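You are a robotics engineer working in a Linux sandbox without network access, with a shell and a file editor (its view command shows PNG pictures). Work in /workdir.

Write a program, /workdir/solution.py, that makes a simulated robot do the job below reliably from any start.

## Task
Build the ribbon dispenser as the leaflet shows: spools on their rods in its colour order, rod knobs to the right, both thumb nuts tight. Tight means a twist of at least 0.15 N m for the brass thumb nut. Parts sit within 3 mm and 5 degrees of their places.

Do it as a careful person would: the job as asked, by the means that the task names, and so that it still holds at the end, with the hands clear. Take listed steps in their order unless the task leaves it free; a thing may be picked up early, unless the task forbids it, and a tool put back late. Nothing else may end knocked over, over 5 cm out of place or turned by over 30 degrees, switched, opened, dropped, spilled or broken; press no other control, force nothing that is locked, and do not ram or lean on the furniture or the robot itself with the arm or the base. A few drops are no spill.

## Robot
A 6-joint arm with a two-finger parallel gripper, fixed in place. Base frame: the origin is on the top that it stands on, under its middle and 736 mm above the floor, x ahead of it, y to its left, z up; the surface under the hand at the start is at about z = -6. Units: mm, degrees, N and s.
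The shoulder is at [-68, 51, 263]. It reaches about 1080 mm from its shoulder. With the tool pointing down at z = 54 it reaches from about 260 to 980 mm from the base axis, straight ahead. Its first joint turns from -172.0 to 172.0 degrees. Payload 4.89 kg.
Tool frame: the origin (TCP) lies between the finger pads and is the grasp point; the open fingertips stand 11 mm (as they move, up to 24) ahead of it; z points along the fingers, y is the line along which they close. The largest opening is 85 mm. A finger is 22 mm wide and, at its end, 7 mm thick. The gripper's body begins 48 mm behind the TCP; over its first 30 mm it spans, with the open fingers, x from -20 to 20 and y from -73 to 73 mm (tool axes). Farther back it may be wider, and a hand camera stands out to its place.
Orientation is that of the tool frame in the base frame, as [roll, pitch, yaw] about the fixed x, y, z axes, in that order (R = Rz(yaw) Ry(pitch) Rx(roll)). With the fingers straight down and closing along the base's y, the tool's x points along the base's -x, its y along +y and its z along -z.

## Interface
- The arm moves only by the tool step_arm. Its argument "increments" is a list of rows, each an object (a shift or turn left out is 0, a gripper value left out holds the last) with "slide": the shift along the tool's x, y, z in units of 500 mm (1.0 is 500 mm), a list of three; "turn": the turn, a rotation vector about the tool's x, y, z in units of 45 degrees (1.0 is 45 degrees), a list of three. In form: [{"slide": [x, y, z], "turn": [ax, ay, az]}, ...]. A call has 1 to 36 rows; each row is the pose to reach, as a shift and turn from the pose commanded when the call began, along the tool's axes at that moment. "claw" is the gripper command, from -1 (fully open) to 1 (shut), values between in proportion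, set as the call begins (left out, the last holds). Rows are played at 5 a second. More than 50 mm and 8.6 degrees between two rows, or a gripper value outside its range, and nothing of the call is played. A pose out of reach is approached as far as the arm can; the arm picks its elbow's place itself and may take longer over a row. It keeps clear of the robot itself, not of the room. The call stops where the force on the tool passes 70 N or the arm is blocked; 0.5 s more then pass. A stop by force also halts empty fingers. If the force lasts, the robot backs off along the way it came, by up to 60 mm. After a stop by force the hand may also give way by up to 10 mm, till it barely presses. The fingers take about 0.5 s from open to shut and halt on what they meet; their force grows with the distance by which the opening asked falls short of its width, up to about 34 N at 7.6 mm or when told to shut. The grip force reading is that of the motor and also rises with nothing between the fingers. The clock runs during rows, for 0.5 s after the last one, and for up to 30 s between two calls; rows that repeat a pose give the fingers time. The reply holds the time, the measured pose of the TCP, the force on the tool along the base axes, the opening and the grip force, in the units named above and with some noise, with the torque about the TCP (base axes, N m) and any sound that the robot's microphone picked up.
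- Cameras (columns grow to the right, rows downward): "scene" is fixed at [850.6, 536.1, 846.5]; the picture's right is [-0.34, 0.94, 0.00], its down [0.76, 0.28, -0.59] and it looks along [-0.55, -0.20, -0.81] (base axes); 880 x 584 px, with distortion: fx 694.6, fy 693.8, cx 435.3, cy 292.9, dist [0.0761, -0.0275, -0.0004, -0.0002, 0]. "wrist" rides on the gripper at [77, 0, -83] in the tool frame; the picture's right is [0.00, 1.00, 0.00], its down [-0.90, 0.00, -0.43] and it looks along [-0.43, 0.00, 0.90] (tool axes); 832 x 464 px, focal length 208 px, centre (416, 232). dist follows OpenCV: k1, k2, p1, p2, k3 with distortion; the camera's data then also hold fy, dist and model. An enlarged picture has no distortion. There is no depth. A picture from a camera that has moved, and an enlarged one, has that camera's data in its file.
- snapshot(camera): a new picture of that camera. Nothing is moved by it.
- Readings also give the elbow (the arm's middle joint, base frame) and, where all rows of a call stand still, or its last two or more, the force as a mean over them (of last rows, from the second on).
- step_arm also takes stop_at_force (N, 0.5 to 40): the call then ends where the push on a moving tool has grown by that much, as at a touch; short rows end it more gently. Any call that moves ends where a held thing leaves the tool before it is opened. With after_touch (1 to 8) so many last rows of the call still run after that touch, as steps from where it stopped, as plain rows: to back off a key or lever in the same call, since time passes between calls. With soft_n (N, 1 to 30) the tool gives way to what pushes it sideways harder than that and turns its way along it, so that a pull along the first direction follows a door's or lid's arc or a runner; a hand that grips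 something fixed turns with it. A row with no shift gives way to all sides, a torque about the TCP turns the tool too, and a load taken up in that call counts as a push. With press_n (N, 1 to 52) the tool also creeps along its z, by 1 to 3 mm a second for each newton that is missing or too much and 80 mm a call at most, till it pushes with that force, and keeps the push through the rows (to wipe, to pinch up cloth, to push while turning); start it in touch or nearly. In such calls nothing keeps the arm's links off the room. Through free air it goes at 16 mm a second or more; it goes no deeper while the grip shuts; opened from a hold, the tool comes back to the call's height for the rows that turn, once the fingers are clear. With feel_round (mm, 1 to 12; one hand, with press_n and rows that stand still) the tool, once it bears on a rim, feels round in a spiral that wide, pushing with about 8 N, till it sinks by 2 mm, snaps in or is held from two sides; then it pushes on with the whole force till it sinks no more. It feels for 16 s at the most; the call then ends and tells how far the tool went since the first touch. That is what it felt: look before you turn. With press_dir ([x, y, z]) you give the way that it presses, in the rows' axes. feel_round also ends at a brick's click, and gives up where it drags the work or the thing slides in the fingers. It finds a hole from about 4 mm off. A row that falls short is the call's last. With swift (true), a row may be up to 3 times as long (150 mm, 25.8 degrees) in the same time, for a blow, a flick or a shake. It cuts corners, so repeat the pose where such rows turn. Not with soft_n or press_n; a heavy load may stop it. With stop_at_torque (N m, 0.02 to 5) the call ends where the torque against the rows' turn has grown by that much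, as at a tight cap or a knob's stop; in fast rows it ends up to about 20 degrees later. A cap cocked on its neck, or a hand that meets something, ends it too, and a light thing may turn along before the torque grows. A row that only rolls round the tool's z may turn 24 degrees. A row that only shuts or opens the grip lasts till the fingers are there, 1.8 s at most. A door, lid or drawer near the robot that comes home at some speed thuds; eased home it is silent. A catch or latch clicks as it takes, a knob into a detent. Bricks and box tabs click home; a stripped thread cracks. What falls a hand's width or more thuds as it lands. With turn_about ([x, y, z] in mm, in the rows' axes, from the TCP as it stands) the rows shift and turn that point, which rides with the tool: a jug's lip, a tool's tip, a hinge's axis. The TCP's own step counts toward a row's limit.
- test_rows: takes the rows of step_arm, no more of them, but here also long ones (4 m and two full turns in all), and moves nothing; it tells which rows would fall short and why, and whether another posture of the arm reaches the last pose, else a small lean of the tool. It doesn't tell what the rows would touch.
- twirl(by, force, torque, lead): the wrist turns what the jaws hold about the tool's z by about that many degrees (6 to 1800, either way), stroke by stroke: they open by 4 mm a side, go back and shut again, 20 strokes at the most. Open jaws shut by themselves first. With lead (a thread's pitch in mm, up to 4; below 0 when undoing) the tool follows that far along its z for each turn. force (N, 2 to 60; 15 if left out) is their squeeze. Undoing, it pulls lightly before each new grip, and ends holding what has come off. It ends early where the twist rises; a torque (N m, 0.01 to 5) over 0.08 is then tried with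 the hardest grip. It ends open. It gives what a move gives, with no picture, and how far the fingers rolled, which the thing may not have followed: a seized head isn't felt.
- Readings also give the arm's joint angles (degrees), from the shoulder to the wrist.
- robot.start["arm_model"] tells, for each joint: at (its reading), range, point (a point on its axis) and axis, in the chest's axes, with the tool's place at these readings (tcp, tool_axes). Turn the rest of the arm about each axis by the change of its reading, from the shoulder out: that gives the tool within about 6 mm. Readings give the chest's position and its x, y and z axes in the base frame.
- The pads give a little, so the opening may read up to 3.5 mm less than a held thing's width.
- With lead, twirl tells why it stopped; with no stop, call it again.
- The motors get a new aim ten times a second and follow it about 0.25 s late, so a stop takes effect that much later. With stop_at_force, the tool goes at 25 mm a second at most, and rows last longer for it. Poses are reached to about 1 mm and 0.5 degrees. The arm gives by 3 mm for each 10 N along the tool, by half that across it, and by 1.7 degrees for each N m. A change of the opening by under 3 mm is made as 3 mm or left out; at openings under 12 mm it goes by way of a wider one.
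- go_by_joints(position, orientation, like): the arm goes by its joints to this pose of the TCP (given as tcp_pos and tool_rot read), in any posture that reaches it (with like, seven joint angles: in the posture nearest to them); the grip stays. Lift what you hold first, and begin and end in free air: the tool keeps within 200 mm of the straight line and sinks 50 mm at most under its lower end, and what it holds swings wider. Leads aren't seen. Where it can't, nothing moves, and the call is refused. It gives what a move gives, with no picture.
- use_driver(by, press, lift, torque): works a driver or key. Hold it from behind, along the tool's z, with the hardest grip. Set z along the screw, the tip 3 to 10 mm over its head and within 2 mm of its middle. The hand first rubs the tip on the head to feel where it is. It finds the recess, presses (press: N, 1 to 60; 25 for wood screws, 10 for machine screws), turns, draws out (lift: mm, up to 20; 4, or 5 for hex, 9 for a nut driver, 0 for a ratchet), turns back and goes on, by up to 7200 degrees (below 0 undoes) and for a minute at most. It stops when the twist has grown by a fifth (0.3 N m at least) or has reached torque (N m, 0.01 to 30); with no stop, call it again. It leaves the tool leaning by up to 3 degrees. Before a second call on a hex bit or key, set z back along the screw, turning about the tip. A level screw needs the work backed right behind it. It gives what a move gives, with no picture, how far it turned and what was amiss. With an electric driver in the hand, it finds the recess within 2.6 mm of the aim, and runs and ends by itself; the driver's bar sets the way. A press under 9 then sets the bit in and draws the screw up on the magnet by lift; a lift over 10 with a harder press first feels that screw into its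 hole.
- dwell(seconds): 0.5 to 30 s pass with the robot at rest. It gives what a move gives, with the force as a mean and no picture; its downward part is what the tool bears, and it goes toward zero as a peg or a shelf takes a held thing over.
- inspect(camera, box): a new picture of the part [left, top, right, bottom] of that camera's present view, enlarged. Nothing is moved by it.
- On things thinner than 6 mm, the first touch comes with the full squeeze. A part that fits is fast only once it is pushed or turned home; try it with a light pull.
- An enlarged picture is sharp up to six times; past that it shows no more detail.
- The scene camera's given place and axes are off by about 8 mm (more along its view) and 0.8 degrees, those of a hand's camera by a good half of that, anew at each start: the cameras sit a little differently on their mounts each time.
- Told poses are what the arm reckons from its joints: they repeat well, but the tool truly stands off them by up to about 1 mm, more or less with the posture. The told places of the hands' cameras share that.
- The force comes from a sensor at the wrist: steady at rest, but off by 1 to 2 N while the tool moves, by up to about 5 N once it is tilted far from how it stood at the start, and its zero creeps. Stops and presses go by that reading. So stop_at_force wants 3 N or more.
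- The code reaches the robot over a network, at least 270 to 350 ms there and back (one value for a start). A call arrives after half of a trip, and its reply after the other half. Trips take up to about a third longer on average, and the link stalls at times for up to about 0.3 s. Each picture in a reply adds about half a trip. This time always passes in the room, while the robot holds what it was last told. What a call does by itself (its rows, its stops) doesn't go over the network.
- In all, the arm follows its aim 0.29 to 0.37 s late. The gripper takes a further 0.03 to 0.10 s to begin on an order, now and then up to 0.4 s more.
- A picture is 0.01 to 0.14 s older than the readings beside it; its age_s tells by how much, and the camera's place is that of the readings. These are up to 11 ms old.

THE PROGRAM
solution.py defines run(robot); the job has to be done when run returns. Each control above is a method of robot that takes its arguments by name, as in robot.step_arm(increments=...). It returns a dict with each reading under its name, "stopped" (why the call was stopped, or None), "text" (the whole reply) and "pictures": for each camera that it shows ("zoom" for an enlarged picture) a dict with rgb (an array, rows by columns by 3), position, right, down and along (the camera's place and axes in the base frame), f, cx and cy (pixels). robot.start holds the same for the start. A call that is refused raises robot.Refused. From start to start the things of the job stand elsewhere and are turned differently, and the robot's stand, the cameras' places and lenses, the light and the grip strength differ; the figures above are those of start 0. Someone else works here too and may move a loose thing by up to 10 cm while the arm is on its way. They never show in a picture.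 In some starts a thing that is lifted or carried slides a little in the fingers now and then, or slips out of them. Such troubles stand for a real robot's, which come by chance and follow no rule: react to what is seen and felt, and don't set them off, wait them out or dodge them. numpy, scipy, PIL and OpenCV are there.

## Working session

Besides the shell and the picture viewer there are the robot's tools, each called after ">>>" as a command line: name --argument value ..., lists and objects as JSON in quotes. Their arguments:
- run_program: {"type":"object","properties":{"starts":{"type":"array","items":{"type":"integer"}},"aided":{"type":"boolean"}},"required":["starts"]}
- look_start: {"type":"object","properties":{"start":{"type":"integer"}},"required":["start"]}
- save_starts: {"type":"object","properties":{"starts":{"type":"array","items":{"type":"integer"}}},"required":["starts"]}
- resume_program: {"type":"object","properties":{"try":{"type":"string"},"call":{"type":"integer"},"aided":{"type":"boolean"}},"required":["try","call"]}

Start 0 reads:
time: 0.0
tcp_pos: [150.8, 587.8, 298.1]
tool_rot: [-179.9, 0.0, -180.0]
ft_force: [0.0, 0.0, 0.0]
ft_torque: [0.0, 0.0, 0.0]
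opening: 85.2
finger_force: 0.0
joint angles: [68.2, 15.2, 0.0, 94.7, 109.8, 90.1, 68.3]
elbow: [95.2, 106.0, 673.1]
chest position: [-0.2, -0.2, 262.8]
chest axes: [[1.0, -0.0001, 0.0], [0.0001, 1.0, 0.0], [0.0, 0.0, 1.0]]
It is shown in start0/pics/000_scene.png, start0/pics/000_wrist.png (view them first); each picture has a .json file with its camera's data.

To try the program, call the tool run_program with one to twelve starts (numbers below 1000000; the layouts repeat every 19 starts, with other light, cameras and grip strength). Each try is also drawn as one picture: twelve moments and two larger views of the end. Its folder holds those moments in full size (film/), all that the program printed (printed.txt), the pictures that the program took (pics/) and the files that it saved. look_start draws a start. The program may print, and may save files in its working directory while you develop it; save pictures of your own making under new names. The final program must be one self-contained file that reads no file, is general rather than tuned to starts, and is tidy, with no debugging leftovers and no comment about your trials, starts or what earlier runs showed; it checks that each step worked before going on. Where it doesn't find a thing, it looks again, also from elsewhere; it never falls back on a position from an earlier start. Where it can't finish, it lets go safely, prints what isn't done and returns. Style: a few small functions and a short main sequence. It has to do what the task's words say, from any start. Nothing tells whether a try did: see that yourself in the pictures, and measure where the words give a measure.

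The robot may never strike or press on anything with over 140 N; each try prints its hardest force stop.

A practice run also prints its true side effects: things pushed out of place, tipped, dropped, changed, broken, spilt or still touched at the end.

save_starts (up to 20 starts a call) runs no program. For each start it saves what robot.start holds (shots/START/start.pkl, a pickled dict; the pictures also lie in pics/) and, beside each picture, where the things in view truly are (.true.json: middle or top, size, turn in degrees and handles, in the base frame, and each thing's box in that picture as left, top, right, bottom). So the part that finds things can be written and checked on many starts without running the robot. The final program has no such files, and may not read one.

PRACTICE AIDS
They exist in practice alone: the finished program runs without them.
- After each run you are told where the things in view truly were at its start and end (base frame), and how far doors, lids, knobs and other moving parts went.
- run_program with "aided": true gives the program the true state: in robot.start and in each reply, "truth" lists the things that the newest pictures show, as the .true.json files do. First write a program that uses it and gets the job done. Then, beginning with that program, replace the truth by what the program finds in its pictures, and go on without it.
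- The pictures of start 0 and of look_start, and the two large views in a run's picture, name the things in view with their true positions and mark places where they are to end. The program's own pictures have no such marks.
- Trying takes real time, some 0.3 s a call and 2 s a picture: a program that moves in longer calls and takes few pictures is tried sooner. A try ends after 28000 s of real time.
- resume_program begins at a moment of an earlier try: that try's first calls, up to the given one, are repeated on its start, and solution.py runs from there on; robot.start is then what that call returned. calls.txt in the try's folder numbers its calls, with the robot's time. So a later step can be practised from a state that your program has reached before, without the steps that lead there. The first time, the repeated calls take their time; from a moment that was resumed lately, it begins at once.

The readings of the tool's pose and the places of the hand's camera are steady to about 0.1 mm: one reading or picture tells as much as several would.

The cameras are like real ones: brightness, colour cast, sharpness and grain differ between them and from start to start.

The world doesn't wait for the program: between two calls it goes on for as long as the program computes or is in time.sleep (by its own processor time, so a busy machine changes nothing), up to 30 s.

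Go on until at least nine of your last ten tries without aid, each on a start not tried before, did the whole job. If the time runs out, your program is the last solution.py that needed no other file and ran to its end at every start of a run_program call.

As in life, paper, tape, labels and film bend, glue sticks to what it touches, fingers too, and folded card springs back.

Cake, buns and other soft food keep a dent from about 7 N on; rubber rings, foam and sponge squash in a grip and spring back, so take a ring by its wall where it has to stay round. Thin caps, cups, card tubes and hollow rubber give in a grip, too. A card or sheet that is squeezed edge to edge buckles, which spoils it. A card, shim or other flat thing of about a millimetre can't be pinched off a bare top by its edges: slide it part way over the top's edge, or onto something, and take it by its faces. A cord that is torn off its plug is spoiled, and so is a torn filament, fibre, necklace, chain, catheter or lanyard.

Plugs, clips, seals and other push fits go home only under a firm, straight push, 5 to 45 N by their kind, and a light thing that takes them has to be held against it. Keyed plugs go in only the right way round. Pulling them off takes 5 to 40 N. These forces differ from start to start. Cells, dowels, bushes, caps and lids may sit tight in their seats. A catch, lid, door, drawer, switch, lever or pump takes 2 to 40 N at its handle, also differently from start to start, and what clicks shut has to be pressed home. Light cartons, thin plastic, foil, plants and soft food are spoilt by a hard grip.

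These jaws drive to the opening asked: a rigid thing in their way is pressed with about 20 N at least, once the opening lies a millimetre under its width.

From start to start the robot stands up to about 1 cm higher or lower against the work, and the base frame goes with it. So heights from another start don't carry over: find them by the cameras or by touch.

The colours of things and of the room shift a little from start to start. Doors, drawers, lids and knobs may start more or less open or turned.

```bash
cd /workdir; ls -laR . | head -50; cat start0/pics/*.json; nproc; python3 -c "import cv2, numpy, scipy; print(cv2.__version__, numpy.__version__, scipy.__version__)"
```

```text
.:
total 16
drwxr-xr-x  4 agent agent 4096 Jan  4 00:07 .
drwxr-xr-x 22 root  root  4096 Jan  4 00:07 ..
drwxr-xr-x  2 agent agent 4096 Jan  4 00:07 pics
drwxr-xr-x  3 agent agent 4096 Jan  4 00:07 start0

./pics:
total 8
drwxr-xr-x 2 agent agent 4096 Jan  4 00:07 .
drwxr-xr-x 4 agent agent 4096 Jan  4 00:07 ..

./start0:
total 12
drwxr-xr-x 3 agent agent 4096 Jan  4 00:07 .
drwxr-xr-x 4 agent agent 4096 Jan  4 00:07 ..
drwxr-xr-x 2 agent agent 4096 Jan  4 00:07 pics

./start0/pics:
total 1272
drwxr-xr-x 2 agent agent   4096 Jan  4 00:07 .
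drwxr-xr-x 3 agent agent   4096 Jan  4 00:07 ..
-rw-r--r-- 1 agent agent    272 Jan  1  1970 000_scene.json
-rw-r--r-- 1 agent agent 766403 Jan  1  1970 000_scene.png
-rw-r--r-- 1 agent agent    191 Jan  1  1970 000_wrist.json
-rw-r--r-- 1 agent agent 512856 Jan  1  1970 000_wrist.png
{"position": [850.6, 536.1, 846.5], "right": [-0.343, 0.9393, 0.0], "down": [0.7605, 0.2777, -0.587], "along": [-0.5514, -0.2013, -0.8096], "f": 694.6, "cx": 435.3, "cy": 292.9, "fy": 693.8, "dist": [0.0761, -0.0275, -0.0004, -0.0002, 0], "model": "radial", "age_s": 0.08}{"position": [73.7, 587.5, 381.2], "right": [0.002, 1.0, -0.0013], "down": [0.9026, -0.0012, 0.4305], "along": [0.4305, -0.002, -0.9026], "f": 207.7, "cx": 416.0, "cy": 232.0, "age_s": 0.044}2
4.12.0 2.3.5 1.16.1
```

View /workdir/start0/pics/000_scene.png

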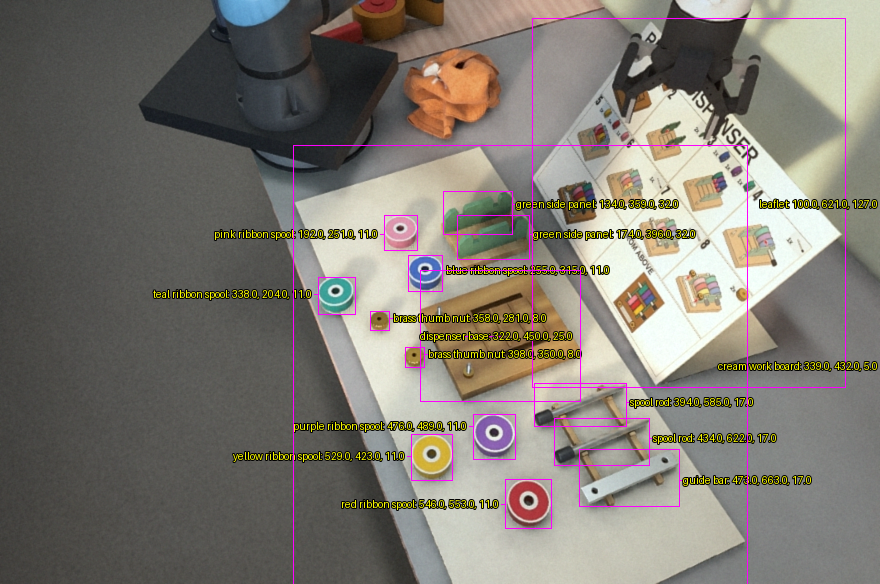

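View /workdir/start0/pics/000_wrist.png

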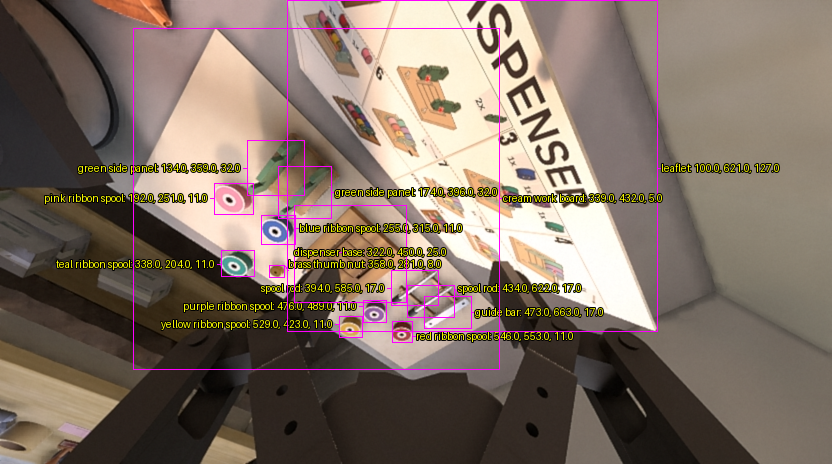

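>>> save_starts --starts '[0,1,2,3,4,5,6,7,8,9,10,11,12,13,14,15,16,17,18]'

```text
shots/0: start.pkl, pics/000_scene.true.json, pics/000_wrist.true.json
shots/1: start.pkl, pics/000_scene.true.json, pics/000_wrist.true.json
shots/2: start.pkl, pics/000_scene.true.json, pics/000_wrist.true.json
shots/3: start.pkl, pics/000_scene.true.json, pics/000_wrist.true.json
shots/4: start.pkl, pics/000_scene.true.json, pics/000_wrist.true.json
shots/5: start.pkl, pics/000_scene.true.json, pics/000_wrist.true.json
shots/6: start.pkl, pics/000_scene.true.json, pics/000_wrist.true.json
shots/7: start.pkl, pics/000_scene.true.json, pics/000_wrist.true.json
shots/8: start.pkl, pics/000_scene.true.json, pics/000_wrist.true.json
shots/9: start.pkl, pics/000_scene.true.json, pics/000_wrist.true.json
shots/10: start.pkl, pics/000_scene.true.json, pics/000_wrist.true.json
shots/11: start.pkl, pics/000_scene.true.json, pics/000_wrist.true.json
shots/12: start.pkl, pics/000_scene.true.json, pics/000_wrist.true.json
shots/13: start.pkl, pics/000_scene.true.json, pics/000_wrist.true.json
shots/14: start.pkl, pics/000_scene.true.json, pics/000_wrist.true.json
shots/15: start.pkl, pics/000_scene.true.json, pics/000_wrist.true.json
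shots/16: start.pkl, pics/000_scene.true.json, pics/000_wrist.true.json
shots/17: start.pkl, pics/000_scene.true.json, pics/000_wrist.true.json
shots/18: start.pkl, pics/000_scene.true.json, pics/000_wrist.true.json
```

```bash
cd /workdir; ls -R shots | head -30; cat shots/0/pics/*scene*.true.json
```

```text
shots:
0
1
10
11
12
13
14
15
16
17
18
2
3
4
5
6
7
8
9

shots/0:
pics
start.pkl

shots/0/pics:
000_scene.json
000_scene.png
000_scene.true.json
000_wrist.json
{"time_s": 0.0, "things": [{"name": "green side panel", "centre": [134.0, 359.0, 32.0], "size": [8.0, 116.0, 59.0], "yaw": 42.0, "tilt": 0, "foot_top_z": [2.0, 61.0], "box": [443, 191, 512, 234]}, {"name": "green side panel", "centre": [174.0, 396.0, 32.0], "size": [8.0, 116.0, 59.0], "yaw": 42.0, "tilt": 0, "foot_top_z": [2.0, 61.0], "box": [457, 215, 529, 259]}, {"name": "spool rod", "centre": [394.0, 585.0, 17.0], "size": [17.0, 17.0, 134.0], "yaw": -138.0, "tilt": 90, "foot_top_z": [7.0, 27.0], "box": [534, 383, 626, 426]}, {"name": "spool rod", "centre": [434.0, 622.0, 17.0], "size": [17.0, 17.0, 134.0], "yaw": -138.0, "tilt": 90, "foot_top_z": [7.0, 27.0], "box": [554, 418, 649, 465]}, {"name": "pink ribbon spool", "centre": [192.0, 251.0, 11.0], "size": [52.0, 51.0, 22.0], "yaw": 42.0, "tilt": 0, "foot_top_z": [0.0, 22.0], "box": [384, 215, 417, 250]}, {"name": "red ribbon spool", "centre": [546.0, 553.0, 11.0], "size": [52.0, 51.0, 22.0], "yaw": 42.0, "tilt": 0, "foot_top_z": [0.0, 22.0], "box": [505, 479, 551, 528]}, {"name": "yellow ribbon spool", "centre": [529.0, 423.0, 11.0], "size": [52.0, 51.0, 22.0], "yaw": 42.0, "tilt": 0, "foot_top_z": [0.0, 22.0], "box": [411, 434, 452, 480]}, {"name": "teal ribbon spool", "centre": [338.0, 204.0, 11.0], "size": [52.0, 51.0, 22.0], "yaw": -118.0, "tilt": 0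, "foot_top_z": [0.0, 22.0], "box": [318, 277, 355, 314]}, {"name": "purple ribbon spool", "centre": [476.0, 489.0, 11.0], "size": [52.0, 51.0, 22.0], "yaw": 42.0, "tilt": 0, "foot_top_z": [0.0, 22.0], "box": [473, 414, 515, 459]}, {"name": "blue ribbon spool", "centre": [255.0, 315.0, 11.0], "size": [52.0, 51.0, 22.0], "yaw": 42.0, "tilt": 0, "foot_top_z": [0.0, 22.0], "box": [408, 255, 442, 291]}, {"name": "guide bar", "centre": [473.0, 663.0, 17.0], "size": [128.0, 20.0, 9.0], "yaw": 132.0, "tilt": 0, "foot_top_z": [12.0, 21.0], "box": [579, 449, 679, 506]}, {"name": "brass thumb nut", "centre": [358.0, 281.0, 8.0], "size": [26.0, 25.0, 15.0], "yaw": 78.0, "tilt": 0, "foot_top_z": [0.0, 15.0], "box": [370, 311, 389, 330]}, {"name": "brass thumb nut", "centre": [398.0, 350.0, 8.0], "size": [26.0, 25.0, 15.0], "yaw": -116.0, "tilt": 0, "foot_top_z": [0.0, 15.0], "box": [405, 347, 424, 367]}, {"name": "leaflet", "centre": [100.0, 621.0, 127.0], "size": [420.0, 193.0, 265.0], "yaw": 38.0, "tilt": 0, "foot_top_z": [-6.0, 259.0], "box": [532, 18, 845, 387]}, {"name": "dispenser base", "centre": [322.0, 450.0, 25.0], "size": [150.0, 180.0, 50.0], "yaw": 42.0, "tilt": 0, "foot_top_z": [0.0, 50.0], "box": [420, 270, 580, 401]}, {"name": "cream work board", "centre": [339.0, 432.0, 5.0], "size": [740.0, 340.0, 22.0], "yaw": 42.0, "tilt": 0, "foot_top_z": [-6.0, 16.0], "box": [293, 145, 747, 590]}]}
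```

```bash
cd /workdir; python3 -c "
import pickle, json, numpy as np
s=pickle.load(open('shots/0/start.pkl','rb'))
for k,v in s.items():
    if k=='pictures':
        for c,p in v.items(): print(c,{a:(b if a!='rgb' else b.shape) for a,b in p.items()})
    else: print(k,v)
for i in range(19):
    s=pickle.load(open(f'shots/{i}/start.pkl','rb'))
    t=json.load(open(f'shots/{i}/pics/000_scene.true.json'))['things']
    print('---',i,s['tcp_pos'],s['tool_rot'],s['pictures']['scene']['position'],s['pictures']['scene']['f'],s['pictures']['wrist']['f'])
    for x in t: print('  ',x['name'],x['centre'],x['size'],x['yaw'],x['foot_top_z'])
" > /tmp/o.txt; head -120 /tmp/o.txt
python3 -c "
from PIL import Image
for k in range(0,19,6):
    W=Image.new('RGB',(880*2,584*3))
    for j,i in enumerate(range(k,min(19,k+6))):
        W.paste(Image.open(f'/workdir/shots/{i}/pics/000_scene.png'),((j%2)*880,(j//2)*584))
    W.save(f'/tmp/m{k}.png')
"
```

```text
stopped None
text time: 0.0
tcp_pos: [150.8, 587.8, 298.1]
tool_rot: [-179.9, 0.0, -180.0]
ft_force: [0.0, 0.0, 0.0]
ft_torque: [0.0, 0.0, 0.0]
opening: 85.2
finger_force: 0.0
joint angles: [68.2, 15.2, 0.0, 94.7, 109.8, 90.1, 68.3]
elbow: [95.2, 106.0, 673.1]
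chest position: [-0.2, -0.2, 262.8]
chest axes: [[1.0, -0.0001, 0.0], [0.0001, 1.0, 0.0], [0.0, 0.0, 1.0]]
time 0.0
tcp_pos [150.8, 587.8, 298.1]
tool_rot [-179.9, 0.0, -180.0]
ft_force [0.0, 0.0, 0.0]
ft_torque [0.0, 0.0, 0.0]
opening 85.2
finger_force 0.0
joint angles [68.2, 15.2, 0.0, 94.7, 109.8, 90.1, 68.3]
elbow [95.2, 106.0, 673.1]
chest position [-0.2, -0.2, 262.8]
chest axes [[1.0, -0.0001, 0.0], [0.0001, 1.0, 0.0], [0.0, 0.0, 1.0]]
scene {'position': array([850.6, 536.1, 846.5]), 'right': array([-0.343 ,  0.9393,  0.    ]), 'down': array([ 0.7605,  0.2777, -0.587 ]), 'along': array([-0.5514, -0.2013, -0.8096]), 'f': 694.6, 'cx': 435.3, 'cy': 292.9, 'fy': 693.8, 'dist': array([ 0.0761, -0.0275, -0.0004, -0.0002,  0.    ]), 'model': 'radial', 'age_s': 0.08, 'rgb': (584, 880, 3)}
wrist {'position': array([ 73.7, 587.5, 381.2]), 'right': array([ 0.002 ,  1.    , -0.0013]), 'down': array([ 0.9026, -0.0012,  0.4305]), 'along': array([ 0.4305, -0.002 , -0.9026]), 'f': 207.7, 'cx': 416.0, 'cy': 232.0, 'age_s': 0.044, 'rgb': (464, 832, 3)}
arm_model {'at': [68.24, 15.16, 0.0, 94.68, 109.75, 90.06, 68.28], 'range': [[-170.0, 170.0], [-95.0, 112.0], [0.0, 0.0], [2.0, 164.0], [-66.0, 273.0], [-170.0, 170.0], [-175.0, 175.0]], 'point': [[60.0, 0.0, 0.0], [-68.2, 51.2, 0.0], [-68.2, 51.2, 0.0], [94.7, 105.8, 410.2], [231.4, 448.3, 277.2], [113.5, 495.4, 277.2], [150.6, 588.0, 177.1]], 'axis': [[0.0, 0.0, 1.0], [-0.9287, 0.3708, 0.0], [0.0, 0.0, 0.0], [-0.9287, 0.3708, 0.0], [0.9287, -0.3708, 0.0], [-0.3708, -0.9287, 0.0015], [0.0004, -0.0018, -1.0]], 'slides': [False, False, False, False, False, False, False], 'tcp': [150.6, 587.8, 35.0], 'tool_axes': [[-1.0, 0.0008, -0.0004], [0.0008, 1.0, -0.0018], [0.0004, -0.0018, -1.0]]}
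--- 0 [150.8, 587.8, 298.1] [-179.9, 0.0, -180.0] [850.6 536.1 846.5] 694.6 207.7
   green side panel [134.0, 359.0, 32.0] [8.0, 116.0, 59.0] 42.0 [2.0, 61.0]
   green side panel [174.0, 396.0, 32.0] [8.0, 116.0, 59.0] 42.0 [2.0, 61.0]
   spool rod [394.0, 585.0, 17.0] [17.0, 17.0, 134.0] -138.0 [7.0, 27.0]
   spool rod [434.0, 622.0, 17.0] [17.0, 17.0, 134.0] -138.0 [7.0, 27.0]
   pink ribbon spool [192.0, 251.0, 11.0] [52.0, 51.0, 22.0] 42.0 [0.0, 22.0]
   red ribbon spool [546.0, 553.0, 11.0] [52.0, 51.0, 22.0] 42.0 [0.0, 22.0]
   yellow ribbon spool [529.0, 423.0, 11.0] [52.0, 51.0, 22.0] 42.0 [0.0, 22.0]
   teal ribbon spool [338.0, 204.0, 11.0] [52.0, 51.0, 22.0] -118.0 [0.0, 22.0]
   purple ribbon spool [476.0, 489.0, 11.0] [52.0, 51.0, 22.0] 42.0 [0.0, 22.0]
   blue ribbon spool [255.0, 315.0, 11.0] [52.0, 51.0, 22.0] 42.0 [0.0, 22.0]
   guide bar [473.0, 663.0, 17.0] [128.0, 20.0, 9.0] 132.0 [12.0, 21.0]
   brass thumb nut [358.0, 281.0, 8.0] [26.0, 25.0, 15.0] 78.0 [0.0, 15.0]
   brass thumb nut [398.0, 350.0, 8.0] [26.0, 25.0, 15.0] -116.0 [0.0, 15.0]
   leaflet [100.0, 621.0, 127.0] [420.0, 193.0, 265.0] 38.0 [-6.0, 259.0]
   dispenser base [322.0, 450.0, 25.0] [150.0, 180.0, 50.0] 42.0 [0.0, 50.0]
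   cream work board [339.0, 432.0, 5.0] [740.0, 340.0, 22.0] 42.0 [-6.0, 16.0]
--- 1 [502.7, 267.4, 338.9] [180.0, 0.0, 180.0] [897.7 599.6 788.3] 735.9 207.7
   green side panel [91.0, 360.0, 36.0] [8.0, 116.0, 59.0] 48.0 [6.0, 65.0]
   green side panel [128.0, 401.0, 36.0] [8.0, 116.0, 59.0] 48.0 [6.0, 65.0]
   spool rod [328.0, 610.0, 21.0] [17.0, 17.0, 134.0] -132.0 [11.0, 31.0]
   spool rod [365.0, 651.0, 21.0] [17.0, 17.0, 134.0] -132.0 [11.0, 31.0]
   pink ribbon spool [160.0, 258.0, 15.0] [52.0, 51.0, 22.0] 48.0 [4.0, 26.0]
   red ribbon spool [482.0, 594.0, 15.0] [52.0, 51.0, 22.0] 48.0 [4.0, 26.0]
   yellow ribbon spool [479.0, 462.0, 15.0] [52.0, 51.0, 22.0] 48.0 [4.0, 26.0]
   teal ribbon spool [249.0, 246.0, 15.0] [52.0, 51.0, 22.0] -18.0 [4.0, 26.0]
   purple ribbon spool [419.0, 523.0, 15.0] [52.0, 51.0, 22.0] 48.0 [4.0, 26.0]
   blue ribbon spool [217.0, 328.0, 15.0] [52.0, 51.0, 22.0] 48.0 [4.0, 26.0]
   guide bar [399.0, 695.0, 21.0] [128.0, 20.0, 9.0] 138.0 [16.0, 25.0]
   brass thumb nut [338.0, 312.0, 12.0] [26.0, 25.0, 15.0] -66.0 [4.0, 19.0]
   brass thumb nut [410.0, 425.0, 12.0] [26.0, 25.0, 15.0] -107.0 [4.0, 19.0]
   dispenser base [269.0, 469.0, 29.0] [150.0, 180.0, 50.0] 48.0 [4.0, 54.0]
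   cream work board [288.0, 452.0, 9.0] [740.0, 340.0, 22.0] 48.0 [-2.0, 20.0]
--- 2 [399.7, 171.9, 249.5] [180.0, 0.0, 180.0] [891.6 491.6 840.5] 721.0 207.7
   green side panel [134.0, 360.0, 36.0] [8.0, 116.0, 59.0] 43.0 [7.0, 66.0]
   green side panel [174.0, 397.0, 36.0] [8.0, 116.0, 59.0] 43.0 [7.0, 66.0]
   spool rod [391.0, 588.0, 22.0] [17.0, 17.0, 134.0] -137.0 [12.0, 32.0]
   spool rod [431.0, 626.0, 22.0] [17.0, 17.0, 134.0] -137.0 [12.0, 32.0]
   pink ribbon spool [194.0, 252.0, 16.0] [52.0, 51.0, 22.0] 43.0 [5.0, 27.0]
   red ribbon spool [543.0, 558.0, 16.0] [52.0, 51.0, 22.0] 43.0 [5.0, 27.0]
   yellow ribbon spool [503.0, 417.0, 16.0] [52.0, 51.0, 22.0] 154.0 [5.0, 27.0]
   teal ribbon spool [294.0, 173.0, 16.0] [52.0, 51.0, 22.0] -9.0 [5.0, 27.0]
   purple ribbon spool [474.0, 494.0, 16.0] [52.0, 51.0, 22.0] 43.0 [5.0, 27.0]
   blue ribbon spool [275.0, 291.0, 16.0] [52.0, 51.0, 22.0] 18.0 [5.0, 27.0]
   guide bar [469.0, 667.0, 21.0] [128.0, 20.0, 9.0] 133.0 [17.0, 26.0]
   brass thumb nut [372.0, 333.0, 12.0] [26.0, 25.0, 15.0] -105.0 [5.0, 20.0]
   brass thumb nut [443.0, 333.0, 12.0] [26.0, 25.0, 15.0] -145.0 [5.0, 20.0]
   cream work board [338.0, 434.0, 10.0] [740.0, 340.0, 22.0] 43.0 [-1.0, 21.0]
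   dispenser base [321.0, 453.0, 30.0] [150.0, 180.0, 50.0] 43.0 [5.0, 55.0]
--- 3 [407.0, -224.9, 299.7] [-179.9, 0.0, 180.0] [1041.1 -249.9  794.1] 725.2 207.7
   green side panel [330.0, 178.0, 36.0] [8.0, 116.0, 59.0] 3.0 [7.0, 65.0]
   green side panel [385.0, 181.0, 36.0] [8.0, 116.0, 59.0] 3.0 [7.0, 65.0]
   spool rod [674.0, 186.0, 21.0] [17.0, 17.0, 134.0] -177.0 [11.0, 31.0]
   spool rod [729.0, 188.0, 21.0] [17.0, 17.0, 134.0] -177.0 [11.0, 31.0]
   pink ribbon spool [305.0, 57.0, 15.0] [52.0, 51.0, 22.0] 3.0 [4.0, 26.0]
   red ribbon spool [771.0, 64.0, 15.0] [52.0, 51.0, 22.0] 3.0 [4.0, 26.0]
   yellow ribbon spool [675.0, -25.0, 15.0] [52.0, 51.0, 22.0] 3.0 [4.0, 26.0]
   teal ribbon spool [404.0, -55.0, 15.0] [52.0, 51.0, 22.0] 42.0 [4.0, 26.0]
   purple ribbon spool [676.0, 60.0, 15.0] [52.0, 51.0, 22.0] 3.0 [4.0, 26.0]
   blue ribbon spool [384.0, 77.0, 15.0] [52.0, 51.0, 22.0] 168.0 [4.0, 26.0]
   guide bar [784.0, 195.0, 21.0] [128.0, 20.0, 9.0] 93.0 [16.0, 25.0]
   brass thumb nut [504.0, -13.0, 12.0] [26.0, 25.0, 15.0] -156.0 [4.0, 19.0]
   brass thumb nut [593.0, 12.0, 12.0] [26.0, 25.0, 15.0] 175.0 [4.0, 19.0]
--- 4 [310.1, 302.0, 262.5] [180.0, -0.1, -179.9] [1029.5  502.8  658.2] 767.7 207.7
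   green side panel [55.0, 375.0, 31.0] [8.0, 116.0, 59.0] 52.0 [2.0, 61.0]
   green side panel [89.0, 418.0, 31.0] [8.0, 116.0, 59.0] 52.0 [2.0, 61.0]
   spool rod [276.0, 639.0, 16.0] [17.0, 17.0, 134.0] -128.0 [7.0, 26.0]
   spool rod [310.0, 683.0, 16.0] [17.0, 17.0, 134.0] -128.0 [7.0, 26.0]
   pink ribbon spool [131.0, 277.0, 11.0] [52.0, 51.0, 22.0] 52.0 [0.0, 22.0]
   red ribbon spool [431.0, 632.0, 11.0] [52.0, 51.0, 22.0] 52.0 [0.0, 22.0]
   yellow ribbon spool [421.0, 475.0, 11.0] [52.0, 51.0, 22.0] 63.0 [0.0, 22.0]
   teal ribbon spool [285.0, 259.0, 11.0] [52.0, 51.0, 22.0] -129.0 [0.0, 22.0]
   purple ribbon spool [372.0, 558.0, 11.0] [52.0, 51.0, 22.0] 52.0 [0.0, 22.0]
   blue ribbon spool [205.0, 320.0, 11.0] [52.0, 51.0, 22.0] -41.0 [0.0, 22.0]
   guide bar [341.0, 729.0, 16.0] [128.0, 20.0, 9.0] 142.0 [12.0, 21.0]
   brass thumb nut [309.0, 328.0, 7.0] [26.0, 25.0, 15.0] -55.0 [0.0, 15.0]
   brass thumb nut [315.0, 389.0, 7.0] [26.0, 25.0, 15.0] 172.0 [0.0, 15.0]
   cream work board [246.0, 479.0, 5.0] [740.0, 340.0, 22.0] 52.0 [-6.0, 16.0]
   dispenser base [226.0, 495.0, 25.0] [150.0, 180.0, 50.0] 52.0 [0.0, 50.0]
--- 5 [60.7, 463.1, 262.5] [180.0, 0.1, -179.9] [ 234.8 -269.7  655.8] 767.7 207.7
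   green side panel [82.0, 374.0, 37.0] [8.0, 116.0, 59.0] 48.0 [7.0, 66.0]
   green side panel [119.0, 415.0, 37.0] [8.0, 116.0, 59.0] 48.0 [7.0, 66.0]
   spool rod [319.0, 624.0, 22.0] [17.0, 17.0, 134.0] -132.0 [12.0, 32.0]
   spool rod [356.0, 664.0, 22.0] [17.0, 17.0, 134.0] -132.0 [12.0, 32.0]
   pink ribbon spool [151.0, 271.0, 16.0] [52.0, 51.0, 22.0] 48.0 [5.0, 27.0]
   red ribbon spool [458.0, 597.0, 16.0] [52.0, 51.0, 22.0] 99.0 [5.0, 27.0]
   yellow ribbon spool [470.0, 475.0, 16.0] [52.0, 51.0, 22.0] 48.0 [5.0, 27.0]
   teal ribbon spool [333.0, 267.0, 15.0] [52.0, 51.0, 22.0] 37.0 [-2.0, 33.0]
   purple ribbon spool [410.0, 536.0, 16.0] [52.0, 51.0, 22.0] 48.0 [5.0, 27.0]
   blue ribbon spool [207.0, 342.0, 16.0] [52.0, 51.0, 22.0] 48.0 [5.0, 27.0]
   guide bar [390.0, 708.0, 21.0] [128.0, 20.0, 9.0] 138.0 [17.0, 26.0]
   brass thumb nut [289.0, 334.0, 12.0] [26.0, 25.0, 15.0] -144.0 [5.0, 20.0]
   brass thumb nut [354.0, 388.0, 12.0] [26.0, 25.0, 15.0] -178.0 [5.0, 20.0]
   leaflet [15.0, 648.0, 132.0] [420.0, 193.0, 265.0] 43.0 [-1.0, 264.0]
```

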